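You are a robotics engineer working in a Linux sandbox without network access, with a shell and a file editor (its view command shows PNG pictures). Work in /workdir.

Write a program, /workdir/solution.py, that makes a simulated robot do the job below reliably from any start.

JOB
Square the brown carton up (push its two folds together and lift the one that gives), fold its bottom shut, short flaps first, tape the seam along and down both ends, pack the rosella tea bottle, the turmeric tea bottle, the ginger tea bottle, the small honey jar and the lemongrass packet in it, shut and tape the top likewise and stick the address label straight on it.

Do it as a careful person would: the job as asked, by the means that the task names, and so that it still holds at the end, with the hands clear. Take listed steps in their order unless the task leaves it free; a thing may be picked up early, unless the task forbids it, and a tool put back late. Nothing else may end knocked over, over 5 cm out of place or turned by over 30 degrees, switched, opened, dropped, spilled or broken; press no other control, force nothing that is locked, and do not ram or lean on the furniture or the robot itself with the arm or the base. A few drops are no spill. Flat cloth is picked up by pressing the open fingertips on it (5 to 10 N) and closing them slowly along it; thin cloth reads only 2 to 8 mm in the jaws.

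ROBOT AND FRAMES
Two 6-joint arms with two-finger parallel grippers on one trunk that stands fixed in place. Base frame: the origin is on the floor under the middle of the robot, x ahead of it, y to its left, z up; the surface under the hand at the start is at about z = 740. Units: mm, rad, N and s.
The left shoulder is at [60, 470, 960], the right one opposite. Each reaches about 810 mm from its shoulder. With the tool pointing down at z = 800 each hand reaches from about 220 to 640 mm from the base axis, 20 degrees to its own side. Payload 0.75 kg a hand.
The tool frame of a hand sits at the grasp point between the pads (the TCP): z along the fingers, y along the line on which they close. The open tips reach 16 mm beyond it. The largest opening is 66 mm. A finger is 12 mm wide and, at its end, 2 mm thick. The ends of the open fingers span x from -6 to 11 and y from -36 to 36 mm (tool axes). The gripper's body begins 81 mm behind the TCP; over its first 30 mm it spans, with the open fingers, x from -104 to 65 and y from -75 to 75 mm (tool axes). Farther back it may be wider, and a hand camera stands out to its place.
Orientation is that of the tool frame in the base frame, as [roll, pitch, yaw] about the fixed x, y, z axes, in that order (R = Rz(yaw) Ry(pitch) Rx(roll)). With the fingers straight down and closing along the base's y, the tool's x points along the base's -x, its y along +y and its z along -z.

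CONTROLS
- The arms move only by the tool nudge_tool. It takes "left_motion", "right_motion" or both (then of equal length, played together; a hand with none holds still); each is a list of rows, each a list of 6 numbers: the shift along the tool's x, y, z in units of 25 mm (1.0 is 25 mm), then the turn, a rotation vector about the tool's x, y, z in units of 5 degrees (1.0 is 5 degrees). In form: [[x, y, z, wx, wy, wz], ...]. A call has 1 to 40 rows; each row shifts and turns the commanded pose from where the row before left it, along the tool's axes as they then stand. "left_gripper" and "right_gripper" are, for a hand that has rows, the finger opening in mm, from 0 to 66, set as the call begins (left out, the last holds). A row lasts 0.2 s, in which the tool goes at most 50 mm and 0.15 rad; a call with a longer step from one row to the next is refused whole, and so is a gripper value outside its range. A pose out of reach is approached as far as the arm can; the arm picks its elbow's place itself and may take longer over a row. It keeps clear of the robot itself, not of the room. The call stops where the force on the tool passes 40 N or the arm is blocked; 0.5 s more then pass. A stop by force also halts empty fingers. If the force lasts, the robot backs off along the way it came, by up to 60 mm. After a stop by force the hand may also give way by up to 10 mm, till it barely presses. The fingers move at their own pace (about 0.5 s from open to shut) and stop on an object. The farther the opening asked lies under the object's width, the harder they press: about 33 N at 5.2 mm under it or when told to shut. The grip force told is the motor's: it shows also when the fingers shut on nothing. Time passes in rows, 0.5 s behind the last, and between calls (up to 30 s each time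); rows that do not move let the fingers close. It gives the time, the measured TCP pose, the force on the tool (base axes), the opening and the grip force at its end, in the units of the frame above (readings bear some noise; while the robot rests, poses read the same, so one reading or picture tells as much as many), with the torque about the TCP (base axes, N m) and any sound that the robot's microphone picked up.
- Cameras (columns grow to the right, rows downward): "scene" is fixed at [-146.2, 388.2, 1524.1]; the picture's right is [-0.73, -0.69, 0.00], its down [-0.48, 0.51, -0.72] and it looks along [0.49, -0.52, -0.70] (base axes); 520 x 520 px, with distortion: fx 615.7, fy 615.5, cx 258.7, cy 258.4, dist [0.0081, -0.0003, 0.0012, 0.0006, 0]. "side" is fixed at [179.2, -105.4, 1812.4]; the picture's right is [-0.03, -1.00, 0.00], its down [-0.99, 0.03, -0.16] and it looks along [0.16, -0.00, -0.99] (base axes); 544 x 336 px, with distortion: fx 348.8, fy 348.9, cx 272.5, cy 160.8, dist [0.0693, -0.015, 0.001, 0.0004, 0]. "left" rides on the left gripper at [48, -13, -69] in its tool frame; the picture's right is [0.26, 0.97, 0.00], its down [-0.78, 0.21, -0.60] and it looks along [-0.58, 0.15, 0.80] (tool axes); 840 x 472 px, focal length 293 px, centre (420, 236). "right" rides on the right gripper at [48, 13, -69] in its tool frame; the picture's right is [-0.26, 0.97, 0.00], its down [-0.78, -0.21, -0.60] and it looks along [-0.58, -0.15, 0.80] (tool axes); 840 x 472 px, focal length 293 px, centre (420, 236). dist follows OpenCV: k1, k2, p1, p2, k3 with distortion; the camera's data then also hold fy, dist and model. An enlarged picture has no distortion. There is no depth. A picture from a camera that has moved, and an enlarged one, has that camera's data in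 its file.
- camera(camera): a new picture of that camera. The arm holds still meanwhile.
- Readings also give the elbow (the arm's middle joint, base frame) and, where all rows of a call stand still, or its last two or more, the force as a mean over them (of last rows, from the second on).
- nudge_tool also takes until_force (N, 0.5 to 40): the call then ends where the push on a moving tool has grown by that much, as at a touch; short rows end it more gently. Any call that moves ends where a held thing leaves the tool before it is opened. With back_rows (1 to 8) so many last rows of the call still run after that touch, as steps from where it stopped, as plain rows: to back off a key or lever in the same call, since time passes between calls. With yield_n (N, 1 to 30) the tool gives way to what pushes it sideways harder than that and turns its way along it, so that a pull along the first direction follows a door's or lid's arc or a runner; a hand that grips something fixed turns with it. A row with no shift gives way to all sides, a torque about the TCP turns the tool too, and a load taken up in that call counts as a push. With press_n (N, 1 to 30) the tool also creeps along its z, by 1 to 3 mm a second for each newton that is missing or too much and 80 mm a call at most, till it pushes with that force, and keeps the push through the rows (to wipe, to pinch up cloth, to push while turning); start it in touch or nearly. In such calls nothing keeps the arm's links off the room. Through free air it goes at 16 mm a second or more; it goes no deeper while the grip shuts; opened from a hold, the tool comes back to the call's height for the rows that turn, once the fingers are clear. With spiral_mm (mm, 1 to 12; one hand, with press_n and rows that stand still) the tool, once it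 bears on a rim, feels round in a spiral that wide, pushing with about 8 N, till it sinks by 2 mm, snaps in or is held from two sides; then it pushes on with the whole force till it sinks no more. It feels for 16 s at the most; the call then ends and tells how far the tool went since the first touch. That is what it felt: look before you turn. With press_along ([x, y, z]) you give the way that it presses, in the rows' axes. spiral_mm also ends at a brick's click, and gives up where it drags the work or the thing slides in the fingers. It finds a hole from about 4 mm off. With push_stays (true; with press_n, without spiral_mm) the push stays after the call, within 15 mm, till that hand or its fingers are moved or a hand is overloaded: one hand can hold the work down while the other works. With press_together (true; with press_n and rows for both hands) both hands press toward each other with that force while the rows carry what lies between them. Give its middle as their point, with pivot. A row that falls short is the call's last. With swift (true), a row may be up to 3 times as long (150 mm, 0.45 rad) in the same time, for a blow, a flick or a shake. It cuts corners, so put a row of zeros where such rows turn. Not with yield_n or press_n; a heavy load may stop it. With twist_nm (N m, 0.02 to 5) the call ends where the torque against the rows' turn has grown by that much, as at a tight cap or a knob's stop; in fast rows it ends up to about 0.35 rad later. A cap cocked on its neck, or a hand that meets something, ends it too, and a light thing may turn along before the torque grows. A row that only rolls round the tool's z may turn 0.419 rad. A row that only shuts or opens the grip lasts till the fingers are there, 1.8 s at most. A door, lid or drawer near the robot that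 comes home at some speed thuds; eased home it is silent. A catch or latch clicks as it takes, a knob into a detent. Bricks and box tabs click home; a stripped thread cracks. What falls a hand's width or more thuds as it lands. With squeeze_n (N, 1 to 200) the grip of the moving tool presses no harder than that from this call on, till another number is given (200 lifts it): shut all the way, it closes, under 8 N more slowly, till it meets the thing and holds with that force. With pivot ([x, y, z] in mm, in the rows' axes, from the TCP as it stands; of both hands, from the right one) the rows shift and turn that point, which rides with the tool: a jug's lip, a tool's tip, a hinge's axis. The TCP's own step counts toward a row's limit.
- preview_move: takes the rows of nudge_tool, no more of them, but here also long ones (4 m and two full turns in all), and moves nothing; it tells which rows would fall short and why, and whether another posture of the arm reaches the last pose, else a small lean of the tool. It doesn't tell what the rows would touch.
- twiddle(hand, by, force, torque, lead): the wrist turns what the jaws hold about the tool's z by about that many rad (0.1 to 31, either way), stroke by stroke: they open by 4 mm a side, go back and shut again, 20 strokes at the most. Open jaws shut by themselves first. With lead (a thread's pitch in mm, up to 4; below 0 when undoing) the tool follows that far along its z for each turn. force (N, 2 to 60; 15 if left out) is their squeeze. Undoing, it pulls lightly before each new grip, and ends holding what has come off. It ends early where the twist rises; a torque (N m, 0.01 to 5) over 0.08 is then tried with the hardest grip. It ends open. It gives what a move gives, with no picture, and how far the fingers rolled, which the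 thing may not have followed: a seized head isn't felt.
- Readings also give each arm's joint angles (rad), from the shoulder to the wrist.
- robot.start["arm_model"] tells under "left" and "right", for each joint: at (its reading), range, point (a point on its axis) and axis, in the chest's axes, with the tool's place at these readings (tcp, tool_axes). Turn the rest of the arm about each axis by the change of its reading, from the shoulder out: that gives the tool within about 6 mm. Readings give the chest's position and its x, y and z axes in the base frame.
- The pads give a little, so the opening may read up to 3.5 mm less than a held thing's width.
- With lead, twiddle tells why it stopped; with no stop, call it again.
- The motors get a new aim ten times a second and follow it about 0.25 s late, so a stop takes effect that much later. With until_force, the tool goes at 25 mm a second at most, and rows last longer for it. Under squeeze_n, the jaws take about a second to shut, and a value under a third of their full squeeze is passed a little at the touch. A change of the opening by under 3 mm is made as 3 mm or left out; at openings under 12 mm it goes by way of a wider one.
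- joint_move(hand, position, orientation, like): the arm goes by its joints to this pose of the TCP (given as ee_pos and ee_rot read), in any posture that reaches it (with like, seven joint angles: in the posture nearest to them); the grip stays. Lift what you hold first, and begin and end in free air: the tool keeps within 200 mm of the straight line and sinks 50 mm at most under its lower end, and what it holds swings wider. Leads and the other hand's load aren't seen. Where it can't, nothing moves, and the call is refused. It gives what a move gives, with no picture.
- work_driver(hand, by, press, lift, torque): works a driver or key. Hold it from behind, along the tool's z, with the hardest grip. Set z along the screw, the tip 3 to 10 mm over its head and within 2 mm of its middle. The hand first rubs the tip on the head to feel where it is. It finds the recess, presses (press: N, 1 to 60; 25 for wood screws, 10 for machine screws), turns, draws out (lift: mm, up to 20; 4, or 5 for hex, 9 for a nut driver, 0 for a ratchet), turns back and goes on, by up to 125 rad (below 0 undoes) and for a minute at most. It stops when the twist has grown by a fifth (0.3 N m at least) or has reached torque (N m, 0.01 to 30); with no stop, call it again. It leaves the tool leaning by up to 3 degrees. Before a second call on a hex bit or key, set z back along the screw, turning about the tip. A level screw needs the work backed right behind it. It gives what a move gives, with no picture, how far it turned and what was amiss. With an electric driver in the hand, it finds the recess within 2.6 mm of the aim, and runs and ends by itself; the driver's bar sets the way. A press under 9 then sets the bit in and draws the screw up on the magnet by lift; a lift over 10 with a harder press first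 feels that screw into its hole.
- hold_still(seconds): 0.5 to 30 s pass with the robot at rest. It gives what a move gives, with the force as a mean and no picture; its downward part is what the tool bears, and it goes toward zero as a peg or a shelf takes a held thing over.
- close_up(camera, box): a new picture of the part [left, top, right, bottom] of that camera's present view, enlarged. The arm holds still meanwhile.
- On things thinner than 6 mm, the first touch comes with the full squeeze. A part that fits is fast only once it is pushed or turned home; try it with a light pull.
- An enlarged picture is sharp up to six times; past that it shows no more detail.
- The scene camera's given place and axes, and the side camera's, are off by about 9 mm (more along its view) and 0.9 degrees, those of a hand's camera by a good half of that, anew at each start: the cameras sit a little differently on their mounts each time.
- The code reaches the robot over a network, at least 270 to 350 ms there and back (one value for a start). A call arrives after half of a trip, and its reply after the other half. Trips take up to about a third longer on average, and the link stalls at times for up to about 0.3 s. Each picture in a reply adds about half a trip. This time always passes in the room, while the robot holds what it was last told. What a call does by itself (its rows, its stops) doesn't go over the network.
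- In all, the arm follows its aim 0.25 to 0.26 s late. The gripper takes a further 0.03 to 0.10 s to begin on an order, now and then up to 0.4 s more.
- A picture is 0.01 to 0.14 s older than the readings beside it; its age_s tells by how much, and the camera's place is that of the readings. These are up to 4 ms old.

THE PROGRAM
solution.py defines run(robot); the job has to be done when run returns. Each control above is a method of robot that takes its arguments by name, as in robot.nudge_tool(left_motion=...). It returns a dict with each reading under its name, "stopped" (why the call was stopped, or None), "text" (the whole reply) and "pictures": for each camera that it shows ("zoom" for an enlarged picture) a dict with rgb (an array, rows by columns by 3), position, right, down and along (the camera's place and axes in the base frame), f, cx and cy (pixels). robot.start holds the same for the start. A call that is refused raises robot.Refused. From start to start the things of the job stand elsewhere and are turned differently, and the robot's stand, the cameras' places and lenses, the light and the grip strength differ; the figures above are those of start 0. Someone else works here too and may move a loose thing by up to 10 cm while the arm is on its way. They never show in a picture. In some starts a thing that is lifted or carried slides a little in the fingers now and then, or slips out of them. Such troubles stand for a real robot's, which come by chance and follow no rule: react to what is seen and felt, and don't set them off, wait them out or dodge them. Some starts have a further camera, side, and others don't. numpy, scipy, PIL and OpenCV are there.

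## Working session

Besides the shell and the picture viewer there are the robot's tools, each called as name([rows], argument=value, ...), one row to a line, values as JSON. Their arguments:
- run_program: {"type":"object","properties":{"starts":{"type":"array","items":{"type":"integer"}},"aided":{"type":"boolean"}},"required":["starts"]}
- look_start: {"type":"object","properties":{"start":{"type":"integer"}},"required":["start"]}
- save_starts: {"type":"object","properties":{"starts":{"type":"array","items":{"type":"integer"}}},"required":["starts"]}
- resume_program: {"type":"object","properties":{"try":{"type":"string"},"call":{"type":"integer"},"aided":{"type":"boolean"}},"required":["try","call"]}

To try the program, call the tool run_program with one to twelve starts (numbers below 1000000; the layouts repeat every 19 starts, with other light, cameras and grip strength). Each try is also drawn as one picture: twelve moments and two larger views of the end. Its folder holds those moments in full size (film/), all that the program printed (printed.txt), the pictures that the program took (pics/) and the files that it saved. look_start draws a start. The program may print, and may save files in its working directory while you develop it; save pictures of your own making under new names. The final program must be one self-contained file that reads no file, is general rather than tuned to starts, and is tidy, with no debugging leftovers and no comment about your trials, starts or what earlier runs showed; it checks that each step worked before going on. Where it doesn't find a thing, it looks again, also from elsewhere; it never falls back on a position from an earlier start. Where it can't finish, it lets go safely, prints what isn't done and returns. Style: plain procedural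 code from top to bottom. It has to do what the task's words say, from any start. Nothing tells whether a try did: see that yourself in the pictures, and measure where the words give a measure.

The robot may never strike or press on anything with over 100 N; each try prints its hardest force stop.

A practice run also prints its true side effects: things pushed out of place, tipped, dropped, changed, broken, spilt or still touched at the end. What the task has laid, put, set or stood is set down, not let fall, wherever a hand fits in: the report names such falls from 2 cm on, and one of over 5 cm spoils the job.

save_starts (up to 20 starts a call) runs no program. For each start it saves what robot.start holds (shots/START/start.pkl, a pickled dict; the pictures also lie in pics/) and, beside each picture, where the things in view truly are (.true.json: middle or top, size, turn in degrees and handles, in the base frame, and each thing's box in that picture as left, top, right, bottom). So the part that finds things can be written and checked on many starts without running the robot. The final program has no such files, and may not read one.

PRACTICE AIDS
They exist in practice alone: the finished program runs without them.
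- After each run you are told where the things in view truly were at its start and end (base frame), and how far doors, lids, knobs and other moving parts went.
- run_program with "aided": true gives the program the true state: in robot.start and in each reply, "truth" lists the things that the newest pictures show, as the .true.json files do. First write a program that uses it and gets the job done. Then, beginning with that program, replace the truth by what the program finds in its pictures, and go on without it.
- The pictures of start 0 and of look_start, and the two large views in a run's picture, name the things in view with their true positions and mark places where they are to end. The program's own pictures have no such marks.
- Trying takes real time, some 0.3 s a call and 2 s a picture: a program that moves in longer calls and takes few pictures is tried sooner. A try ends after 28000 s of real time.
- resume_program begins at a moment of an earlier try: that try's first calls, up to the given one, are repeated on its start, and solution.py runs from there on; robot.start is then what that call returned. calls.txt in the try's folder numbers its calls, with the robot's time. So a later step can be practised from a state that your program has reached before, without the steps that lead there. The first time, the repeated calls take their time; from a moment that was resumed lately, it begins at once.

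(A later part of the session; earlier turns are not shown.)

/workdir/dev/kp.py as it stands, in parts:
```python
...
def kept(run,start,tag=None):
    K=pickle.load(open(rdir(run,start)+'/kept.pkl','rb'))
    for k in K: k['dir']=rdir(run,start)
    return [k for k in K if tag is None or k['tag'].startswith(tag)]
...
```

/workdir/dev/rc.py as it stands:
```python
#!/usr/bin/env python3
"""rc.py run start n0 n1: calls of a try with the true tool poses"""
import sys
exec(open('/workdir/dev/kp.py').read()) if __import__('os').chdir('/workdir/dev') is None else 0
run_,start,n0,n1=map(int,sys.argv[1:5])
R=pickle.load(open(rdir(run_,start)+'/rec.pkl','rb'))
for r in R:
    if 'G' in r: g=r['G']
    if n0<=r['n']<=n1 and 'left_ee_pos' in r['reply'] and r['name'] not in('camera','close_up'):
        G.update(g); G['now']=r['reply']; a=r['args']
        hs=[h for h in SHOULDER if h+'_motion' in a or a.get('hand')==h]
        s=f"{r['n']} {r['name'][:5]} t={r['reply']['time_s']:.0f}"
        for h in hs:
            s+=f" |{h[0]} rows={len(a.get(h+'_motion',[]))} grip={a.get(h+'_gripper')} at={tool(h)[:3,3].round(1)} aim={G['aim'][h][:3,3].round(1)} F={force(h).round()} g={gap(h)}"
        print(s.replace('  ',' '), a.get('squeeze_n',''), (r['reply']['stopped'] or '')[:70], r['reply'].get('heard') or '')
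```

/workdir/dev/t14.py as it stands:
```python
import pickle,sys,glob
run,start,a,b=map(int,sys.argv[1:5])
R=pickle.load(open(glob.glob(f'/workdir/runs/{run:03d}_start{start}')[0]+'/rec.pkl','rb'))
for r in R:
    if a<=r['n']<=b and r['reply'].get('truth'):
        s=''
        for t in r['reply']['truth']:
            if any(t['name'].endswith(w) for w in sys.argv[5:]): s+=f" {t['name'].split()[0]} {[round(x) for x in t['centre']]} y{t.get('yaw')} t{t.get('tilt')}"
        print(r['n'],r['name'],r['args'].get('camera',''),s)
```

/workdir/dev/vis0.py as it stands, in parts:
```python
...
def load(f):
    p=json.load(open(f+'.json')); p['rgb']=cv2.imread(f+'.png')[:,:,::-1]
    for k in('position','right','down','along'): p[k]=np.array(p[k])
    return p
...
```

```bash
cd /workdir/dev && for s in 0 2 8 14 16; do ./lg 79 $s 7 7 | awk '/^ C=/{printf "%s\n",$0; next}{printf "%s", $0; if ($0 !~ /^(crease [0-9]|fold)/) printf "\n"}' | grep -E "^##|^carton|^peak|^crease [0-9]|TROUB|^fold (125|20|32|45)" | sed -E 's/#[0-9]+ t=[0-9]+ //; s/\|l .* C=/C=/; s/\|r \[[-0-9 ]*\] //; s/ (bb|fb|lw|rw)=[0-9]+//g; s/F=\[[-0-9 ]*\] //; s/\| off.*th/th/' | cut -c1-110; done
```

```text
## 079_start0
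fold 20 behind [9. 4.] C=[326 -236 807] 157.9/90 bt=-37 ft=-34 lt=14 rb=90 rt=13
fold 45 behind [6. 3.] C=[326 -236 807] 157.9/90 bt=-37 ft=-34 lt=38 rb=90 rt=40
fold 125 behind [-8. -3.] C=[326 -236 807] 157.9/90 ft=-34 lb=90 lt=127 rb=90 rt=133
carton 0.54 #869 (352,-164,68) shear 4 flaps [-39 -34 94 71] th 87 [-33.7, -37.3, 65.6, 90.4]
peak -1 163.07
TROUBLE a move was stopped (stopped in row 3 (right hand): the held thing left the tool; the commanded pose is
carton 0.57 #888 (348,-165,67) shear 4 flaps [-39 -33 74 82] th 87 [-33.7, -37.2, 77.0, 69.2]
carton 0.57 #896 (348,-165,67) shear 4 flaps [-37 -33 74 82] th 87 [-33.7, -37.2, 77.0, 69.2]
peak 1 159.53
crease 48 e=[0 -2 -2] g=48.2 C=[321 -237 807] 156.9/90 bt=-37 ft=-34 rb=90 rt=130
crease 41 e=[1 -2 -3] g=41.0 C=[322 -238 807] 156.9/90 bt=-37 ft=-34 rb=90 rt=137
crease 34 e=[2 -3 -3] g=32.2 C=[323 -238 807] 156.9/90 bt=-37 ft=-34 rb=90 rt=143
crease 26 e=[3 -5 -2] g=29.5 C=[322 -239 807] 157.9/90 bt=-37 ft=-34 rb=90 rt=144
crease 19 e=[6 -6 -2] g=29.0 C=[322 -239 807] 157.9/90 bt=-37 ft=-34 rb=90 rt=144
crease 26 e=[3 -4 -2] g=29.2 C=[322 -239 807] 157.9/90 bt=-37 ft=-34 rb=90 rt=144
crease 34 e=[1 -3 -2] g=33.5 C=[322 -239 807] 157.9/90 bt=-37 ft=-34 rb=90 rt=141
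crease 41 e=[0 -3 -2] g=40.8 C=[322 -239 807] 157.9/90 bt=-37 ft=-34 rb=90 rt=136
crease 48 e=[1 -3 -2] g=47.8 C=[322 -239 807] 157.9/90 bt=-37 ft=-34 rb=90 rt=131
crease 55 e=[3 -4 -3] g=55.0 C=[322 -239 807] 157.9/90 bt=-37 ft=-34 rb=90 rt=130
peak -1 147.74
crease 48 e=[0 -2 -4] g=48.2 C=[322 -239 807] 156.9/90 bt=-37 ft=-34 lb=90 lt=132
crease 39 e=[-4 -1 -4] g=39.0 C=[318 -238 807] 156.9/90 bt=-37 ft=-34 lb=90 lt=138
crease 29 e=[-7 1 -3] g=36.8 C=[318 -238 807] 156.9/90 bt=-37 ft=-34 lb=90 lt=138
crease 39 e=[-2 0 -3] g=38.0 C=[319 -238 807] 156.9/90 bt=-37 ft=-34 lb=90 lt=138
crease 48 e=[-2 0 -1] g=48.0 C=[319 -238 807] 156.9/90 bt=-37 ft=-34 lb=90 lt=130
crease 55 e=[-4 1 -3] g=55.0 C=[319 -238 807] 156.9/90 bt=-37 ft=-34 lb=90 lt=130
carton 0.55 #931 (346,-167,67) shear 4 flaps [-39 -31 90 89] th 87 [-33.6, -37.2, 82.5, 85.8]
fold 20 behind [2. 3.] C=[317 -235 813] 156.9/92 bt=26 ft=11 lt=83 rt=87
fold 32 behind [5. 3.] C=[313 -224 807] 151.9/90 bt=35 ft=16 lt=84 rt=87
fold 45 behind [8. 1.] C=[314 -222 807] 150.9/90 bt=45 ft=28 lt=86 rt=87
fold 45 behind [2. 1.] C=[314 -222 807] 150.9/90 bt=52 ft=44 lt=87 rt=88
carton 0.51 #958 (351,-154,61) shear 3 flaps [48 48 91 92] th 89 [43.6, 46.1, 87.2, 87.4]
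## 079_start2
fold 20 behind [7. 5.] C=[322 -232 807] 158.1/90 bt=-36 ft=-34 lb=90 lt=18 rb=90 rt=12
fold 45 behind [4. 3.] C=[322 -232 807] 158.1/90 bt=-36 ft=-34 lt=42 rb=90 rt=37
fold 125 behind [-8. -3.] C=[322 -232 807] 158.1/90 ft=-34 lb=90 lt=124 rb=90 rt=132
carton 0.51 #893 (348,-165,67) shear 4 flaps [-39 -30 73 69] th 88 [-33.7, -36.4, 64.3, 68.8]
peak 1 160.15
crease 48 e=[-1 -1 -1] g=48.5 C=[322 -232 807] 158.1/90 bt=-36 ft=-34 rb=90 rt=131
crease 41 e=[0 -2 -1] g=38.9 C=[324 -233 807] 158.1/90 bt=-36 ft=-34 rb=90 rt=138
crease 33 e=[2 -2 -2] g=31.7 C=[325 -234 807] 158.1/90 bt=-36 ft=-34 rb=90 rt=144
crease 26 e=[4 -3 -2] g=26.4 C=[325 -235 807] 158.1/90 bt=-36 ft=-34 rb=90 rt=150
crease 19 e=[4 -4 -2] g=17.0 C=[327 -235 807] 158.1/90 bt=-36 ft=-34 rb=90 rt=161
crease 26 e=[2 -2 -2] g=26.2 C=[327 -235 807] 158.1/90 bt=-36 ft=-34 rb=90 rt=154
crease 33 e=[1 -2 -2] g=33.4 C=[327 -235 807] 158.1/90 bt=-36 ft=-34 rb=90 rt=147
crease 41 e=[0 -2 -2] g=40.6 C=[327 -235 807] 158.1/90 bt=-36 ft=-34 rb=90 rt=141
crease 48 e=[0 -2 -3] g=48.5 C=[327 -235 807] 158.1/90 bt=-36 ft=-34 rb=90 rt=136
crease 55 e=[2 -3 -3] g=54.7 C=[327 -235 807] 158.1/90 bt=-36 ft=-34 rb=90 rt=134
peak -1 166.15
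crease 48 e=[3 -3 -3] g=48.2 C=[326 -235 807] 158.1/90 bt=-36 ft=-34 lb=90 lt=131
crease 40 e=[0 -2 -3] g=39.1 C=[322 -234 807] 158.1/90 bt=-36 ft=-34 lb=90 lt=137
crease 31 e=[-3 0 -3] g=36.0 C=[322 -234 807] 158.1/90 bt=-36 ft=-34 lb=90 lt=138
crease 23 e=[-5 2 -3] g=35.5 C=[323 -233 807] 158.1/90 bt=-36 ft=-34 lb=90 lt=138
crease 14 e=[-7 5 -2] g=35.5 C=[326 -233 807] 159.1/90 bt=-36 ft=-34 lb=90 lt=138
crease 23 e=[-4 3 -2] g=35.5 C=[325 -233 807] 159.1/90 bt=-36 ft=-34 lb=90 lt=138
crease 31 e=[-1 0 -2] g=35.8 C=[324 -233 807] 158.1/90 bt=-36 ft=-34 lb=90 lt=138
crease 40 e=[1 -2 -2] g=37.9 C=[323 -233 807] 158.1/90 bt=-36 ft=-34 lb=90 lt=138
crease 48 e=[1 -1 -2] g=48.2 C=[323 -233 807] 158.1/90 bt=-36 ft=-34 lb=90 lt=130
crease 55 e=[-2 0 -3] g=55.2 C=[323 -233 807] 158.1/90 bt=-36 ft=-34 lb=90 lt=129
carton 0.50 #932 (349,-166,67) shear 5 flaps [-40 -30 97 88] th 88 [-33.7, -36.3, 83.2, 91.6]
fold 20 behind [3. 2.] C=[314 -215 807] 150.1/90 bt=32 ft=3 lt=83 rt=92
fold 32 behind [5. 2.] C=[317 -215 807] 150.1/90 bt=40 ft=10 lt=84 rt=92
fold 45 behind [13. 1.] C=[324 -212 807] 149.1/90 bt=46 ft=17 lt=85 rt=92
fold 45 behind [3. -1.] C=[323 -212 807] 149.1/90 bt=54 ft=41 lt=88 rt=92
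carton 0.50 #959 (361,-147,60) shear 1 flaps [50 45 97 93] th 88 [41.4, 46.3, 87.8, 91.5]
## 079_start8
fold 20 behind [4. 4.] C=[325 -236 807] 158.9/90 bt=-36 ft=-33 lt=15 rb=90 rt=11
fold 45 behind [4. 0.] C=[325 -236 807] 158.9/90 bt=-36 ft=-33 lb=90 lt=42 rb=90 rt=33
fold 125 behind [-7. -2.] C=[325 -236 807] 158.9/90 ft=-33 lb=90 lt=123 rb=90 rt=133
carton 0.52 #901 (349,-164,68) shear 2 flaps [-36 -31 74 69] th 88 [-33.4, -36.4, 63.8, 69.2]
peak 1 158.91
crease 48 e=[-1 0 -1] g=47.5 C=[324 -236 807] 158.9/90 bt=-36 ft=-33 rb=90 rt=129
crease 41 e=[1 -1 -2] g=41.2 C=[326 -236 807] 158.9/90 bt=-36 ft=-33 rb=90 rt=134
crease 34 e=[2 -2 -2] g=34.2 C=[327 -237 807] 158.9/90 bt=-36 ft=-33 rb=90 rt=139
crease 27 e=[3 -3 -2] g=29.2 C=[327 -238 807] 158.9/90 bt=-36 ft=-33 rb=90 rt=144
crease 20 e=[6 -4 -1] g=28.1 C=[327 -238 807] 158.9/90 bt=-36 ft=-33 rb=90 rt=144
crease 27 e=[3 -3 -1] g=28.4 C=[327 -238 807] 158.9/90 bt=-36 ft=-33 rb=90 rt=144
crease 34 e=[0 -3 -2] g=33.7 C=[327 -238 807] 158.9/90 bt=-36 ft=-33 rb=90 rt=141
crease 41 e=[0 -3 -3] g=40.7 C=[327 -238 807] 158.9/90 bt=-36 ft=-33 rb=90 rt=136
crease 48 e=[-1 -3 -3] g=47.9 C=[327 -238 807] 158.9/90 bt=-36 ft=-33 rb=90 rt=132
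crease 55 e=[2 -5 -3] g=55.1 C=[327 -238 807] 158.9/90 bt=-36 ft=-33 rb=90 rt=129
peak -1 165.85
crease 48 e=[1 -3 -3] g=49.0 C=[326 -238 807] 158.9/90 bt=-36 ft=-33 lb=90 lt=130
TROUBLE a move was stopped (stopped in row 3 (right hand): the held thing left the tool; the commanded pose is
carton 0.52 #936 (342,-168,67) shear 2 flaps [-39 -30 92 87] th 88 [-33.3, -36.3, 80.5, 85.7]
carton 0.52 #944 (342,-168,67) shear 2 flaps [-41 -31 92 86] th 88 [-33.3, -36.3, 80.5, 85.7]
peak -1 142.87
crease 48 e=[-2 -2 -3] g=47.7 C=[317 -239 807] 156.9/90 bt=-36 ft=-33 lb=90 lt=131
crease 41 e=[-3 -2 -5] g=41.2 C=[313 -238 807] 156.9/90 bt=-36 ft=-33 lb=90 lt=137
crease 34 e=[-5 0 -5] g=38.0 C=[315 -238 807] 156.9/90 bt=-36 ft=-33 lb=90 lt=138
crease 41 e=[-3 -1 -4] g=41.2 C=[315 -238 807] 156.9/90 bt=-36 ft=-33 lb=90 lt=136
crease 48 e=[-1 -1 -3] g=48.4 C=[315 -238 807] 156.9/90 bt=-36 ft=-33 lb=90 lt=131
crease 55 e=[-4 0 -4] g=55.4 C=[315 -238 807] 156.9/90 bt=-36 ft=-33 lb=90 lt=130
carton 0.52 #964 (341,-168,66) shear 2 flaps [-37 -30 92 88] th 88 [-33.3, -36.3, 82.3, 85.7]
fold 20 behind [-0. 2.] C=[315 -235 807] 154.9/90 bt=24 ft=11 lt=82 rt=86
fold 32 behind [4. 2.] C=[315 -229 807] 152.9/90 bt=33 ft=15 lt=83 rt=87
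fold 45 behind [13. 1.] C=[324 -227 807] 150.9/90 bt=38 ft=18 lt=84 rt=87
fold 45 behind [1. -1.] C=[324 -227 807] 150.9/90 bt=50 ft=41 lt=87 rt=88
carton 0.53 #991 (357,-158,61) shear 0 flaps [47 46 94 93] th 89 [40.6, 45.8, 87.2, 87.6]
## 079_start14
fold 20 behind [5. 5.] C=[328 -237 807] 158.3/90 bt=-38 ft=-34 lt=16 rb=90 rt=12
fold 45 behind [4. 4.] C=[328 -237 807] 158.3/90 bt=-38 ft=-34 lt=39 rb=90 rt=36
fold 125 behind [-8. -3.] C=[328 -237 807] 158.3/90 ft=-34 lb=90 lt=124 rb=90 rt=136
carton 0.51 #850 (354,-163,68) shear 4 flaps [-39 -36 77 68] th 87 [-34.4, -38.4, 64.4, 70.6]
peak 1 155.25
crease 48 e=[-1 -1 -2] g=48.3 C=[327 -236 807] 158.3/90 bt=-38 ft=-34 rb=90 rt=130
crease 39 e=[0 -3 -2] g=39.0 C=[329 -238 807] 159.3/90 bt=-38 ft=-34 rb=90 rt=137
crease 31 e=[2 -3 -2] g=29.5 C=[331 -239 807] 158.3/90 bt=-38 ft=-34 rb=90 rt=144
crease 22 e=[6 -5 -2] g=29.4 C=[331 -239 807] 158.3/90 bt=-38 ft=-34 rb=90 rt=144
crease 31 e=[2 -3 -1] g=31.4 C=[330 -239 807] 159.3/90 bt=-38 ft=-34 rb=90 rt=143
crease 39 e=[1 -3 -2] g=39.4 C=[330 -239 807] 159.3/90 bt=-38 ft=-34 rb=90 rt=137
crease 48 e=[1 -3 -3] g=48.5 C=[330 -239 807] 159.3/90 bt=-38 ft=-34 rb=90 rt=131
crease 55 e=[4 -4 -3] g=54.8 C=[330 -239 807] 159.3/90 bt=-38 ft=-34 rb=90 rt=130
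peak -1 166.71
crease 48 e=[1 -3 -2] g=48.2 C=[330 -239 807] 158.3/90 bt=-38 ft=-34 lb=90 lt=130
crease 39 e=[-2 -1 -2] g=38.5 C=[326 -238 807] 158.3/90 bt=-38 ft=-34 lb=90 lt=137
crease 31 e=[-5 2 -2] g=35.3 C=[327 -237 807] 159.3/90 bt=-38 ft=-34 lb=90 lt=138
crease 22 e=[-7 4 -2] g=35.2 C=[328 -237 807] 159.3/90 bt=-38 ft=-34 lb=90 lt=138
crease 14 e=[-9 7 -2] g=35.1 C=[331 -236 807] 159.3/90 bt=-38 ft=-34 lb=90 lt=138
crease 22 e=[-5 3 -2] g=35.0 C=[330 -237 807] 159.3/90 bt=-38 ft=-34 lb=90 lt=138
crease 31 e=[-2 -1 -2] g=35.0 C=[329 -238 807] 158.3/90 bt=-38 ft=-34 lb=90 lt=138
crease 39 e=[0 -2 -2] g=39.5 C=[328 -238 807] 158.3/90 bt=-38 ft=-34 lb=90 lt=136
crease 48 e=[0 -2 -1] g=47.9 C=[328 -238 807] 158.3/90 bt=-38 ft=-34 lb=90 lt=129
crease 55 e=[-2 -1 -4] g=55.0 C=[328 -238 807] 158.3/90 bt=-38 ft=-34 lb=90 lt=129
carton 0.50 #887 (355,-165,67) shear 4 flaps [-39 -36 90 88] th 87 [-34.3, -38.4, 83.2, 84.9]
fold 20 behind [0. 1.] C=[329 -234 807] 156.3/90 bt=22 ft=16 lt=84 rt=86
fold 32 behind [1. 0.] C=[327 -233 808] 156.3/90 bt=31 ft=27 lt=85 rt=86
fold 45 behind [1. 0.] C=[327 -233 807] 156.3/90 bt=44 ft=38 lt=86 rt=87
fold 45 behind [1. -1.] C=[327 -233 807] 156.3/90 bt=46 ft=44 lt=87 rt=87
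carton 0.49 #914 (357,-163,66) shear 2 flaps [47 50 92 92] th 89 [44.4, 46.4, 87.0, 87.2]
## 079_start16
fold 20 behind [6. 4.] C=[326 -233 807] 158.2/90 bt=-38 ft=-33 lb=90 lt=17 rb=90 rt=11
fold 45 behind [4. -0.] C=[326 -233 807] 158.2/90 bt=-38 ft=-33 lb=90 lt=44 rb=90 rt=35
fold 125 behind [-8. -2.] C=[326 -233 807] 158.2/90 ft=-33 lb=90 lt=122 rb=90 rt=137
carton 0.49 #858 (351,-165,67) shear 4 flaps [-38 -32 93 67] th 87 [-33.4, -37.6, 62.8, 90.3]
peak -1 168.91
crease 48 e=[0 -1 -3] g=48.1 C=[327 -234 807] 158.2/90 bt=-38 ft=-33 lb=90 lt=130
crease 41 e=[-2 -1 -3] g=39.2 C=[324 -233 807] 157.2/90 bt=-38 ft=-33 lb=90 lt=137
crease 34 e=[-4 1 -3] g=36.4 C=[325 -233 807] 158.2/90 bt=-38 ft=-33 lb=90 lt=138
crease 27 e=[-6 2 -3] g=35.5 C=[326 -233 807] 158.2/90 bt=-38 ft=-33 lb=90 lt=138
crease 20 e=[-8 5 -3] g=35.4 C=[327 -233 807] 158.2/90 bt=-38 ft=-33 lb=90 lt=138
crease 12 e=[-10 6 -3] g=35.4 C=[329 -233 807] 158.2/90 bt=-38 ft=-33 lb=90 lt=138
crease 20 e=[-6 5 -3] g=35.3 C=[329 -233 807] 158.2/90 bt=-38 ft=-33 lb=90 lt=138
crease 27 e=[-4 2 -3] g=35.3 C=[328 -233 807] 158.2/90 bt=-38 ft=-33 lb=90 lt=138
crease 34 e=[-1 0 -3] g=36.0 C=[328 -233 807] 158.2/90 bt=-38 ft=-33 lb=90 lt=138
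crease 41 e=[0 0 -2] g=41.5 C=[328 -233 807] 158.2/90 bt=-38 ft=-33 lb=90 lt=134
crease 48 e=[0 -1 -2] g=47.8 C=[327 -233 807] 158.2/90 bt=-38 ft=-33 lb=90 lt=130
crease 55 e=[-3 0 -4] g=54.9 C=[327 -233 807] 158.2/90 bt=-38 ft=-33 lb=90 lt=129
carton 0.49 #884 (353,-157,67) shear 4 flaps [-38 -37 76 95] th 87 [-33.3, -37.6, 90.1, 71.1]
peak 1 155.71
crease 48 e=[1 -2 -2] g=48.1 C=[327 -233 807] 158.2/90 bt=-38 ft=-33 rb=90 rt=130
crease 39 e=[3 -3 -2] g=38.8 C=[329 -234 807] 157.2/90 bt=-38 ft=-33 rb=90 rt=137
crease 31 e=[4 -3 -2] g=29.2 C=[330 -235 807] 157.2/90 bt=-38 ft=-33 rb=90 rt=144
crease 22 e=[6 -5 -2] g=29.0 C=[329 -235 807] 157.2/90 bt=-38 ft=-33 rb=90 rt=144
crease 31 e=[1 -3 -2] g=30.6 C=[328 -234 807] 158.2/90 bt=-38 ft=-33 rb=90 rt=144
crease 39 e=[1 -3 -3] g=39.7 C=[328 -234 807] 158.2/90 bt=-38 ft=-33 rb=90 rt=137
crease 48 e=[1 -3 -3] g=47.9 C=[328 -234 807] 158.2/90 bt=-38 ft=-33 rb=90 rt=132
crease 55 e=[3 -4 -4] g=55.1 C=[328 -234 807] 158.2/90 bt=-38 ft=-33 rb=90 rt=130
carton 0.49 #906 (352,-166,68) shear 4 flaps [-44 -30 97 88] th 87 [-33.3, -37.6, 83.3, 93.0]
fold 20 behind [2. 3.] C=[325 -223 807] 153.2/90 bt=30 ft=6 lt=83 rt=88
fold 32 behind [2. 2.] C=[324 -223 807] 153.2/90 bt=39 ft=16 lt=84 rt=88
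fold 45 behind [1. 1.] C=[324 -223 807] 153.2/90 bt=52 ft=29 lt=86 rt=88
fold 45 behind [3. -1.] C=[324 -223 807] 153.2/90 bt=50 ft=42 lt=87 rt=88
carton 0.48 #933 (356,-157,63) shear 3 flaps [49 47 93 93] th 89 [42.1, 46.3, 87.4, 87.7]
```

```bash
cd /workdir/dev && cat > lj <<'E'
#!/bin/sh
# lj run start step0 step1: log with the C= lines joined
./lg "$@" | awk '{ if ($0 ~ /^ C=/) printf "%s", $0; else printf "\n%s", $0 }' | sed -E 's/ t=[0-9]+//; s/F=\[[-0-9 ]*\] //g'; echo
E
chmod +x lj; for s in 0 1 2 7 8 12 14 16 17; do ./lj 79 $s 1 1 | grep -E "^(136|88 .*)|^carton" | tail -3 | sed -E 's/\|r \[[-0-9 ]*\]//; s/\| off.*th/th/' | tr '\n' ';' | cut -c1-230; done; ./lj 79 7 2 3 | head -24 | cut -c1-200
```

```text
136 #173  e=[-3 -6 -3] g=0.0 C=[334 -225 742] -90.1/0 lw=135;88 #176  e=[-1 -1 2] g=0.0 C=[336 -215 742] -90.1/0 lw=82;carton 0.48 #190 (268,-226,0) shear -7 flaps [0 0 0 0] th 82 [0.0, 0.0, 0.0, -0.0];
136 #154  e=[-4 -6 -7] g=0.0 C=[367 -219 742] -94.4/0 lw=135 rw=135;88 #157  e=[1 -1 0] g=0.0 C=[372 -202 742] -93.4/0 lw=81 rw=81;carton 0.50 #171 (306,-207,-4) shear -8 flaps [0 0 0 0] th 81 [0.1, 0.0, 0.0, -0.0];
136 #241  e=[2 -5 3] g=0.0 C=[340 -235 742] -93.9/0 lw=135 rw=135;88 #244  e=[-1 -1 0] g=0.0 C=[342 -228 742] -92.9/0 lw=84 rw=84;carton 0.50 #258 (274,-236,-3) shear -7 flaps [0 0 0 0] th 83 [0.1, 0.1, 0.0, -0.0];
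136 #177  e=[-1 -8 -3] g=0.0 C=[370 -223 742] -89/0 lw=135 rw=135;88 #180  e=[0 1 -1] g=0.0 C=[370 -213 742] -90/0 lw=84 rw=84;carton 0.52 #194 (304,-221,1) shear -6 flaps [0 0 0 0] th 83 [0.0, 0.0, 0.0, -0.0];
136 #179  e=[1 -5 0] g=0.0 C=[344 -256 742] -91.1/0 lw=135 rw=135;88 #182  e=[0 0 0] g=0.0 C=[344 -250 742] -91.1/0 lw=84 rw=84;carton 0.47 #196 (276,-257,-1) shear -8 flaps [0 0 0 0] th 82 [0.1, 0.0, 0.0, -0.0];
136 #155  e=[2 -6 2] g=0.0 C=[342 -228 742] -92.9/0 lw=135 rw=135;88 #158  e=[0 -1 -1] g=0.0 C=[343 -222 742] -92.9/0 lw=85 rw=85;carton 0.48 #172 (277,-225,-3) shear -7 flaps [0 0 0 0] th 83 [0.1, 0.0, 0.0, -0.0];
136 #155  e=[0 -5 -2] g=0.0 C=[336 -224 742] -91.7/0 lw=135 rw=135;88 #158  e=[-1 0 0] g=0.0 C=[337 -215 742] -91.7/0 lw=83 rw=83;carton 0.46 #172 (271,-222,-2) shear -6 flaps [0 0 0 0] th 82 [0.1, 0.0, 0.0, -0.0];
136 #154  e=[1 -5 0] g=0.0 C=[334 -225 742] -88.8/0 lw=135 rw=135;88 #157  e=[0 0 0] g=0.0 C=[333 -218 742] -88.8/0 lw=84 rw=84;carton 0.48 #171 (266,-230,1) shear -9 flaps [0 0 0 0] th 82 [0.0, 0.0, 0.0, -0.0];
136 #221  e=[2 -5 0] g=0.0 C=[337 -253 742] -93/0 lw=135;88 #224  e=[1 -2 0] g=0.0 C=[339 -243 742] -92/0 lw=83;carton 0.47 #238 (272,-250,-2) shear -6 flaps [0 0 0 0] th 83 [0.1, 0.0, 0.0, -0.0];

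## 079_start7
== 2 standing it up 194 405
standing room 25
pinch #202 |l [240 -179 897] e=[1 -1 2] g=14.6 C=[370 -213 742] -90/0 lw=82 rw=82
tipped #204 |l [330 -175 995] e=[0 1 -1] g=2.5 C=[384 -209 799] -90/25 lw=81 rw=81
carried #205 |l [362 -73 1031] e=[0 -1 1] g=2.5 C=[329 -219 887] -22/87 bb=-2 lw=80 rw=80
carton 0.52 #212 (369,-158,68) shear -10 flaps [0 0 0 0] | off [-0.8 -1.1 -2.5] yaw -0.3 th 78 [-0.4, 0.7, 0.0, -0.0]
carton 0.53 #219 (371,-158,68) shear -15 flaps [0 0 0 0] | off [-5. 0.9 -2.5] yaw -0.7 th 75 [-0.2, 0.7, 0.0, -0.0]
carton 0.53 #233 (369,-158,69) shear -16 flaps [-4 4 0 -1] | off [-3.9 -2.7 0.5] yaw 1.3 th 75 [-0.2, 0.7, 0.0, -0.0]
== 3 folding the bottom 233 486
fold 0 behind [-1. 1.] #242 |l [221 -140 1005] e=[1 0 -3] g=0.0 |r [497 -220 1010] e=[0 -2 1] g=0.0 C=[327 -217 881] -22/90 lw=75 rw=75
fold 0 behind [2. 4.] #243 |l [237 -148 1006] e=[-3 0 -2] g=0.0 |r [481 -212 1012] e=[3 -2 2] g=0.0 C=[331 -223 881] -19/90 lw=76 rw=76
fold 20 behind [10. 7.] #244 |l [247 -159 1005] e=[-12 -3 0] g=0.0 |r [463 -206 1009] e=[5 -4 2] g=0.0 C=[334 -240 881] -12/90 lb=10 lw=77 rb=13 rw=77
fold 45 behind [17. 11.] #245 |l [250 -172 995] e=[-29 -10 1] g=0.0 |r [451 -205 999] e=[10 -10 3] g=0.0 C=[333 -247 881] -9/90 bb=-6 fb=-3 lb=19 lw=75 rb=32 rw=75
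fold 0 behind [1. -0.] #246 |l [238 -148 1009] e=[-1 0 1] g=0.0 |r [477 -211 1010] e=[-1 -1 0] g=0.0 C=[340 -247 881] -7/90 lb=6 lw=76 rb=14 rw=76
TROUBLE a flap does not give
carton 0.54 #263 (367,-178,83) shear -13 flaps [-3 2 6 15] | off [0.5 -2.9 0.5] yaw -0.5 th 76 [-1.5, -1.5, 6.4, 13.6]
TROUBLE the left hand cannot reach [213. -195. 1038.]
carton 0.53 #278 (368,-179,82) shear -13 flaps [-4 2 6 15] | off [0.9 -3.3 0.5] yaw -0.5 th 76 [-1.5, -1.5, 6.4, 13.6]
TROUBLE the left hand cannot reach [213. -196. 1038.]
carton 0.51 #293 (367,-181,83) shear -13 flaps [-6 3 5 15] | off [1.2 -5.5 0.5] yaw 0.3 th 76 [-1.5, -1.5, 6.4, 13.6]
TROUBLE the left hand cannot reach [213. -200. 1038.]
carton 0.51 #308 (367,-180,83) shear -13 flaps [-5 3 5 15] | off [1. -5.1 0.5] yaw 0.2 th 76 [-1.5, -1.5, 6.4, 13.6]
```

```bash
cd /workdir/dev && cat kp.py ed.py e41.py mkres.py; python3 - <<'E'
import pickle
for s in (0,12):
    K=pickle.load(open(f'/workdir/runs/079_start{s}/kept.pkl','rb'))
    print(s,[(k['tag'],k['n']) for k in K if k['tag'].startswith(('last','goods'))][:16])
E
ls /workdir/runs/079_start0 /workdir/runs/079_start0/pics | head -20
```

```text
"""load the program's modules and the kept views of a try"""
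import sys,pickle,glob,os,time
_M='lib cam cal see room find'.split()+[os.path.basename(f)[:-3] for f in sorted(glob.glob('/workdir/dev/s[0-9].py'))]
for _f in _M: exec(compile(open(f'/workdir/dev/{_f}.py').read(),_f,'exec'))
np.set_printoptions(precision=2,suppress=True,linewidth=200)
def note(*a): print(*[round(float(x),2) if isinstance(x,(float,np.floating)) else x for x in a])
keep=st=cs=audit_goods=audit_carton=lambda *a,**k:0
def show_frame(T): return f"({T[0,3]:.1f},{T[1,3]:.1f},{deg(math.atan2(-T[0,1],T[1,1])):.1f})"
def rdir(run,start): return glob.glob(f'/workdir/runs/{run:03d}_start{start}')[0]
def kept(run,start,tag=None):
    K=pickle.load(open(rdir(run,start)+'/kept.pkl','rb'))
    for k in K: k['dir']=rdir(run,start)
    return [k for k in K if tag is None or k['tag'].startswith(tag)]
import functools
@functools.lru_cache(None)
def picfiles(d):
    ns=[r['n'] for r in pickle.load(open(d+'/rec.pkl','rb')) if r['name'] in('camera','close_up')]
    fs=sorted(glob.glob(d+'/pics/*.png'),key=lambda f:int(os.path.basename(f).split('_')[0]))
    return dict(zip(ns[::-1],fs[::-1]))
def use(k):
    G.update(pickle.loads(pickle.dumps(k['G']))); vs=[]
    for v in k['views']:
        vs.append(dict(v,rgb=cv2.imread(picfiles(k['dir'])[int(v['file'].split('_')[0])])[:,:,::-1].copy()))
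    return vs
def show(ims,c=3,f='/tmp/a.png'):
    ims=[i if i.dtype==np.uint8 else (np.clip(i,0,1)*255).astype(np.uint8) for i in ims]
    h=max(i.shape[0] for i in ims); w=max(i.shape[1] for i in ims)
    ims=[np.pad(i if i.ndim==3 else np.dstack([i]*3),((0,h-i.shape[0]),(0,w-i.shape[1]),(0,0))) for i in ims]
    c=min(c,len(ims)); ims+=[ims[0]*0]*(-len(ims)%c)
    cv2.imwrite(f,np.vstack([np.hstack(ims[i:i+c]) for i in range(0,len(ims),c)])[:,:,::-1])
def outline(v,parts,col=(0,255,0)):
    im=v['rgb'].copy() if 'im' not in v else v['im']
    for p in parts: cv2.polylines(im,[cv2.convexHull((project(v,p)*8).astype(np.int32))],True,col,1,cv2.LINE_AA,3)
    return im
def sub(f,a,b,n=1):
    s=open(f).read(); assert s.count(a)>=1,(f,a[:80]); open(f,'w').write(s.replace(a,b,n))
def fn(f,name,new):
    """replace a top-level function (new='' deletes it)"""
    import re
    s=open(f).read(); m=re.search(r'^def '+name+r'\(.*?(?=^\S|\Z)',s[s.index('def '+name+'('):],re.S|re.M)
    i=s.index('def '+name+'('); body=re.match(r'def .*?\n(?:(?:[ ].*)?\n)*',s[i:]).group(0)
    tail='\n\n' if i+len(body)<len(s) else ''
    open(f,'w').write(s[:i]+(new.strip('\n')+'\n'+tail if new else '')+s[i+len(body):])
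def run(robot):
    begin(robot); B, pitch = G["carton"]["B"], -24
    import re, inspect
    try:
        tape_end(-1, (-51, -29, -7), pitch)
        roll([(-130, -5, pitch), (-132, 8, pitch), (-128, 22, pitch / 2), (-118, 34, 0)], step=4)
        gauge_gun()
        roll([(-105, 28, 0), (-101, 13, 0)], step=3)
        tape_top((-101, -101, -80, -48))
        rel("left", [0, 0, 0], rest=2)
        rel("left", [0, 20, 35], step=10)
        hold_shut(beside_seam, 0, ((30, 0), (2, 0), (2, 12)))
        tape_top((-10, 30, 70, 100, 116))
        roll([(130, 24, 5), (138, 18, 60)], turn=0.06)
        gauge_gun()
        roll([(140, 0, 60)])
        tape_end(1, (-18, -39, -58), 60)
        for pitch in (48, 40, 33, 26):
            if "snap" in roll([(124, -58, pitch)], (-6.5, 0), turn=0.03):
                break
    except Trouble as why: note("TROUBLE", why)
    leave_seam(); gauge_gun(); put_gun_back(); leave_gun(); look_for_gun()
    place_carton(flaps=[70, 70, 90, 90])
    tape_shares(look_at_carton(15, 30, out=160))
    place_carton(flaps=[90, 90, 90, 90])
    G["step"] = 9; note("== 9", G["n"])
    stick_label()
#!/usr/bin/env python3
"""mkres.py run start call -> res.py holding the program's state after that call of that try"""
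import sys,pickle,base64,glob,zlib
run,start,n=map(int,sys.argv[1:4])
d=glob.glob(f'/workdir/runs/{run:03d}_start{start}')[0]
R=pickle.load(open(d+'/rec.pkl','rb'))
total=len(open(d+'/calls.txt').read().strip().splitlines())
i=next(k for k,r in enumerate(R) if r['n']==n)
print(d,'calls',total,'last n',R[-1]['n'],R[i]['name'],'-> resume at call',n+total-R[-1]['n'])
assert 'G' in R[i], [r['n'] for r in R[max(0,i-5):i+6] if 'G' in r]
now=next((r['reply'] for r in R[i::-1] if 'left_ee_pos' in r['reply']),None)
tr={t['name']:dict(t,n=r['n']) for r in R[:i+1] for t in r['reply'].get('truth',[])}
open('/workdir/dev/res.py','w').write(f'''
def begin(robot):
    import base64,zlib
    g,now,tr=pickle.loads(zlib.decompress(base64.b64decode({base64.b64encode(zlib.compress(pickle.dumps((R[i]['G'],now,tr))))!r})))
    G.update(g); G["robot"]=robot; G["last"]=robot.start; G["now"]=robot.start if "left_ee_pos" in robot.start else now
    TRUTH.update(tr); G["n"]={n+total-R[-1]['n']}
''')
0 [('goods', 78), ('last jar', 82), ('last bottle 1', 104), ('goods', 126), ('goods', 474), ('last jar', 479), ('goods', 494), ('last jar', 499), ('goods', 514), ('last jar', 520), ('goods', 535), ('last jar', 542), ('goods', 557), ('last jar', 563), ('goods', 578), ('last jar', 583)]
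12 [('goods', 78), ('last jar', 83), ('goods', 106), ('goods', 475), ('last jar', 478), ('goods', 502), ('last jar', 506), ('goods', 527), ('last jar', 533), ('goods', 564), ('last packet', 567), ('goods', 591), ('last bottle 2', 596), ('goods', 622), ('last packet', 626), ('goods', 642)]
/workdir/runs/079_start0:
calls.txt
film.png
kept.pkl
log.txt
printed.txt
rec.pkl
solution.pyls: cannot access '/workdir/runs/079_start0/pics': No such file or directory
```

```bash
cd /workdir/runs && ls -l --time-style=full-iso 07[5-9]_*/log.txt 079*/solution.py | awk '{print $7,$9}' | cut -c1-8,19- | sort | head -40; cat /workdir/dev/dryx.py
```

```text
14:08:38 075_start3/log.txt
14:56:31 076_start3/log.txt
15:17:38 077_start3/log.txt
15:32:07 078_start3/log.txt
15:39:14 079_start12/solution.py
15:39:15 079_start0/solution.py
15:39:15 079_start4/solution.py
15:39:16 079_start5/solution.py
15:39:45 079_start7/solution.py
15:39:46 079_start13/solution.py
15:39:46 079_start14/solution.py
15:39:47 079_start8/solution.py
15:40:18 079_start1/solution.py
15:40:20 079_start17/solution.py
15:40:23 079_start16/solution.py
15:40:23 079_start2/solution.py
15:46:01 079_start4/log.txt
15:51:28 079_start5/log.txt
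15:52:33 079_start13/log.txt
15:56:17 079_start1/log.txt
15:57:18 079_start7/log.txt
16:22:40 079_start17/log.txt
16:25:50 079_start12/log.txt
16:36:49 079_start0/log.txt
16:38:17 079_start14/log.txt
16:39:04 079_start16/log.txt
16:40:37 079_start8/log.txt
16:41:59 079_start2/log.txt
for k in ('audit_gun','spy','audit_held','audit_packed','audit_label','audit_roller'): M[k]=lambda *a:0
M['KEPT'].append({})
M['fit']=lambda v,m,spans,*a,**k:(np.zeros(len(spans)),np.float32(0.6))
_g=M['grip_gun']
def gg(turn): r.held=22; _g(turn)
M['grip_gun']=gg
_p=M['places']
def pl(values,points,shapes,*a,**k):
    if shapes[0][0]==(-88,-17): return [(1,G['gun'])]
    if shapes[0][0]==(36,8.5) and 'gun' in G: return [(1,shifted(G['gun'],[0,0,-29]))]
    return _p(values,points,shapes,*a,**k)
M['places']=pl
_r=M['roll']
M['roll']=lambda *a,**k:(_r(*a,**k),'rip snap')[1]
M['tape_shares']=lambda v:[1,1,1] if G['step']!=5 else [0,0,0]
def sp(views,kind,xs,ys,n,floor=None,_s=M['spots_of']):
    if floor is not None: return [(1,pose([np.mean(xs),np.mean(ys),TABLE],G['packed']['packet'][:3,:3] if kind=='packet' else np.eye(3)))]
    return _s(views,kind,xs,ys,n)
M['spots_of']=sp
M['views_of']=lambda *a,**k:[{}]
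M['note']=lambda *a,_n=M['note']: None if a and str(a[0]) in('roll','gauge','held','handle','inside','==','peak','plan','standing room','berth','pack') else _n(*a)
M['label_offset']=lambda v,s: pose([0,0,0])
```

```bash
cd /workdir/dev && ./lj 79 16 6 6 | grep -A12 "transfer bottle [12]" | grep -v "^bottle \[\|^jar\|^packet" | head -34; python3 t14.py 79 16 640 652 ginger | head -14
```

```text
transfer bottle 1 (466,121,-0) -> (290,80,-0) lift 135 lean 0
last look bottle 1 0.99 [0.9 0.1] 0.0
took bottle 1 #611 |l [466 121 842] e=[-1 0 -2] g=28.5
held bottle 1 [-0.1 0.9 -0.7] 0.72
 held off: before [-0.6 -0.6 -1.] after [-0.6 -0.6 -1.] tilt 0 0.1 0.1
set 122 #618 |l [289 80 963] e=[0 1 -1] g=27.7
set 116 #619 |l [289 80 957] e=[0 0 -1] g=27.7
set 45 #620 |l [289 80 887] e=[0 0 0] g=27.7
set 12 #621 |l [289 79 853] e=[-1 0 -1] g=27.7
set -1.5 #622 |l [289 78 843] e=[0 -1 3] g=27.6
 GOODS OFF ginger [305. 93. 795.] tilt 0 off 20
--
transfer bottle 2 (381,121,-0) -> (290,65,-0) lift 30 lean 0
last look bottle 2 0.99 [-0.2 0.3] 0.0
took bottle 2 #681 |l [382 121 843] e=[0 0 -1] g=29.1
held bottle 2 [-0.3 1.1 -1.9] 0.49
 held off: before [1.1 -0.5 -0.4] after [1.1 -0.5 -0.4] tilt 0 0.1 0.1
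set 12 #689 |l [293 65 854] e=[0 0 -1] g=29.1
set -1.5 #690 |l [294 64 844] e=[1 -1 2] g=29.1
 GOODS OFF turmeric [307. 78. 795.] tilt 0 off 21
berth bottle 2 8.6 [0. -4. -134.]
spots 25 30 True
transfer bottle 2 (307,78,-0) -> (290,65,-0) lift 30 lean 0
last look bottle 2 0.98 [0. -0.6] 0.0
took bottle 2 #709 |l [306 78 843] e=[-1 0 -1] g=28.0
held bottle 2 [-0.6 -0.5 0.4] 0.48
 held off: before [-0.4 -0.7 -0.4] after [-0.4 -0.7 -0.4] tilt 1 0.4 0.4
set 12 #716 |l [289 65 854] e=[0 0 -1] g=27.9
set -1.5 #717 |l [289 65 843] e=[1 0 2] g=27.9
 GOODS OFF turmeric [279. 52. 795.] tilt 0 off 17
berth bottle 2 8.6 [0. -4. -134.]
pack bottle 2 (279,52,67)
640 nudge_tool  
641 camera right 
642 nudge_tool  
643 nudge_tool  
644 nudge_tool  
645 nudge_tool  
646 close_up scene 
647 close_up side 
648 camera right 
649 nudge_tool  
650 nudge_tool  
651 nudge_tool  
652 nudge_tool  
```

```bash
cd /workdir/dev && python3 t14.py 79 16 621 628 ginger; ./rc.py 79 16 622 627 | cut -c1-200; python3 t14.py 79 16 689 695 turmeric; python3 t14.py 79 16 716 722 turmeric; cat t14.py; for s in 0 2 8 14 16; do ./lg 79 $s 6 6 | grep -A1 "^inside" | grep -v "^--" | tail -10 | paste - - ; done
```

```text
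621 nudge_tool  
622 nudge_tool  
623 nudge_tool  
624 nudge_tool  
625 nudge_tool  
626 nudge_tool  
627 nudge_tool  
628 nudge_tool  
622 nudge t=1187 |l rows=5 grip=None at=[289.4 78.4 843.1] aim=[289.2 79.6 840.5] F=[1. 1. 8.] g=27.6   
623 nudge t=1189 |l rows=5 grip=0.0 at=[289.5 78.4 843.1] aim=[289.2 79.6 840.5] F=[-2. 2. 8.] g=28.1 3  
624 nudge t=1192 |l rows=4 grip=32.6 at=[289.9 78. 843.2] aim=[289.2 79.6 840.5] F=[ 1. -2. 1.] g=32.1   
625 nudge t=1194 |l rows=4 grip=49.0 at=[290.2 78.2 843.1] aim=[289.2 79.6 840.5] F=[ 1. -0. 0.] g=49.2   
626 nudge t=1196 |l rows=6 grip=None at=[288.8 79.7 883.7] aim=[289.2 79.6 882. ] F=[ 1. -1. -5.] g=49.1   
627 nudge t=1197 |l rows=4 grip=None at=[289.1 79. 922.8] aim=[289.2 79.6 922. ] F=[ 1. -0. -5.] g=49.1   
689 nudge_tool  
690 nudge_tool  
691 nudge_tool  
692 nudge_tool  
693 nudge_tool  
694 nudge_tool  
695 nudge_tool  
716 nudge_tool  
717 nudge_tool  
718 nudge_tool  
719 nudge_tool  
720 nudge_tool  
721 nudge_tool  
722 nudge_tool  
import pickle,sys,glob
run,start,a,b=map(int,sys.argv[1:5])
R=pickle.load(open(glob.glob(f'/workdir/runs/{run:03d}_start{start}')[0]+'/rec.pkl','rb'))
for r in R:
    if a<=r['n']<=b and r['reply'].get('truth'):
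        s=''
        for t in r['reply']['truth']:
            if any(t['name'].endswith(w) for w in sys.argv[5:]): s+=f" {t['name'].split()[0]} {[round(x) for x in t['centre']]} y{t.get('yaw')} t{t.get('tilt')}"
        print(r['n'],r['name'],r['args'].get('camera',''),s)
inside jar 0.23 [31. -47.]	 true [31.5 -46.6 -98.] tilt 0
inside packet 0.81 [32.7 49.8]	 true [32.2 49.8 -101.] tilt 0
inside bottle 1 0.94 [51.1 0.2]	 true [50.3 -0.2 -79.] tilt 0
inside bottle 2 0.94 [-1.1 -3.2]	 true [-2. -4.2 -79.] tilt 0
inside bottle 3 0.93 [-51.1 2.1]	 true [-51.8 1.5 -79.] tilt 0
inside jar 0.33 [27.6 -47.4]	 true [27.4 -47.4 -98.] tilt 0
inside packet 0.81 [25.3 47.4]	 true [25.7 48.5 -101.] tilt 0
inside bottle 1 0.89 [48.3 2.8]	 true [49.3 3.1 -79.] tilt 0
inside bottle 2 0.92 [-3.8 -8.4]	 true [-2.4 -8. -79.] tilt 0
inside bottle 3 0.89 [-46.6 3.9]	 true [-45.9 5.1 -79.] tilt 0
inside jar 0.32 [32. -53.2]	 true [30.4 -55.6 -98.] tilt 0
inside packet 0.81 [32.1 48.9]	 true [28.8 45.6 -101.] tilt 0
inside bottle 1 0.95 [52.4 -0.]	 true [48.9 -3.4 -79.] tilt 0
inside bottle 2 0.95 [3.4 -6.9]	 true [1.1 -10.1 -79.] tilt 1
inside bottle 3 0.88 [-46.5 10.8]	 true [-50.3 6.4 -79.] tilt 0
inside jar 0.52 [33.2 -56.2]	 true [31.1 -58. -98.] tilt 0
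inside packet 0.84 [25.8 46.5]	 true [23.9 44.9 -101.] tilt 0
inside bottle 1 0.91 [49.5 -6.4]	 true [47.2 -7.1 -79.] tilt 0
inside bottle 2 0.93 [-2. -9.9]	 true [-3. -11.3 -79.] tilt 0
inside bottle 3 0.9 [-46.1 7.6]	 true [-47.8 6. -79.] tilt 0
inside jar 0.45 [32.3 -47.7]	 true [31.7 -49.6 -98.] tilt 0
inside packet 0.8 [26.7 47.1]	 true [26.4 46.4 -101.] tilt 0
inside bottle 1 0.93 [53.4 0.1]	 true [52.7 -0.2 -79.] tilt 0
inside bottle 2 0.92 [0. -2.7]	 true [-0. -3.1 -79.] tilt 0
inside bottle 3 0.86 [-47.2 10.7]	 true [-47.4 10.2 -79.] tilt 0
```

```bash
cd /workdir/dev && python3 t14.py 79 16 621 629 "ginger tea bottle";  python3 t14.py 79 16 689 696 "turmeric tea bottle"; python3 t14.py 79 16 716 723 "turmeric tea bottle"; for s in 0 2 8 12 14 16 5 17 7 1; do ./lg 79 $s | grep -E "^transfer b|OFF" | grep -A1 "^transfer b" | grep -oE "^transfer b.*\) l|off [0-9]+" | sed -E 's/transfer bottle . //; s/,-?[0-9]+\)/)/g' | tr '\n' ' '; echo; done
```

```text
621 nudge_tool   ginger [290, 79, 806] y151.0 t0
622 nudge_tool   ginger [291, 78, 796] y151.0 t0
623 nudge_tool   ginger [291, 78, 796] y151.0 t0
624 nudge_tool   ginger [293, 78, 796] y153.0 t0
625 nudge_tool   ginger [299, 85, 796] y153.0 t1
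626 nudge_tool   ginger [305, 93, 796] y154.0 t0
627 nudge_tool   ginger [305, 93, 795] y154.0 t0
628 nudge_tool   ginger [305, 93, 795] y154.0 t0
629 joint_move   ginger [305, 93, 795] y154.0 t0
689 nudge_tool   turmeric [293, 65, 806] y-179.0 t0
690 nudge_tool   turmeric [293, 65, 796] y-179.0 t1
691 nudge_tool   turmeric [293, 65, 796] y-179.0 t0
692 nudge_tool   turmeric [296, 65, 796] y-177.0 t1
693 nudge_tool   turmeric [302, 70, 796] y-175.0 t1
694 nudge_tool   turmeric [307, 78, 796] y-175.0 t0
695 nudge_tool   turmeric [307, 78, 795] y-175.0 t0
696 nudge_tool   turmeric [307, 78, 795] y-175.0 t0
716 nudge_tool   turmeric [290, 65, 806] y-176.0 t1
717 nudge_tool   turmeric [290, 64, 796] y-176.0 t0
718 nudge_tool   turmeric [291, 64, 796] y-176.0 t1
719 nudge_tool   turmeric [290, 60, 796] y-179.0 t1
720 nudge_tool   turmeric [284, 54, 796] y-179.0 t1
721 nudge_tool   turmeric [279, 52, 795] y-178.0 t0
722 nudge_tool   turmeric [279, 52, 795] y-178.0 t0
723 nudge_tool   turmeric [279, 52, 795] y-178.0 t0
(260,-1) -> (245,75) l off 3 off 4 (428,190) -> (290,50) l off 4 (244,209) -> (320,80) l 
(325,33) -> (290,225) l (368,-50) -> (500,165) l off 5 (327,133) -> (320,80) l (498,163) -> (290,50) l (290,221) -> (320,80) l 
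(243,15) -> (245,60) l (244,63) -> (260,385) l off 3 (358,128) -> (320,80) l off 3 (267,170) -> (260,50) l off 3 (263,385) -> (290,65) l 
(277,134) -> (590,415) l off 3 off 5 
(254,253) -> (590,415) l off 3 (250,177) -> (320,80) l off 3 (424,276) -> (290,65) l (593,413) -> (320,80) l 
(313,38) -> (380,120) l (466,121) -> (290,80) l off 20 (381,121) -> (290,65) l off 21 (307,78) -> (290,65) l off 17 (363,206) -> (320,80) l off 6 

(340,-83) -> (275,75) l off 3 off 3 (279,-88) -> (530,165) l off 3 off 3 off 3 
(348,52) -> (500,180) l 
(347,58) -> (320,105) l off 4 
```

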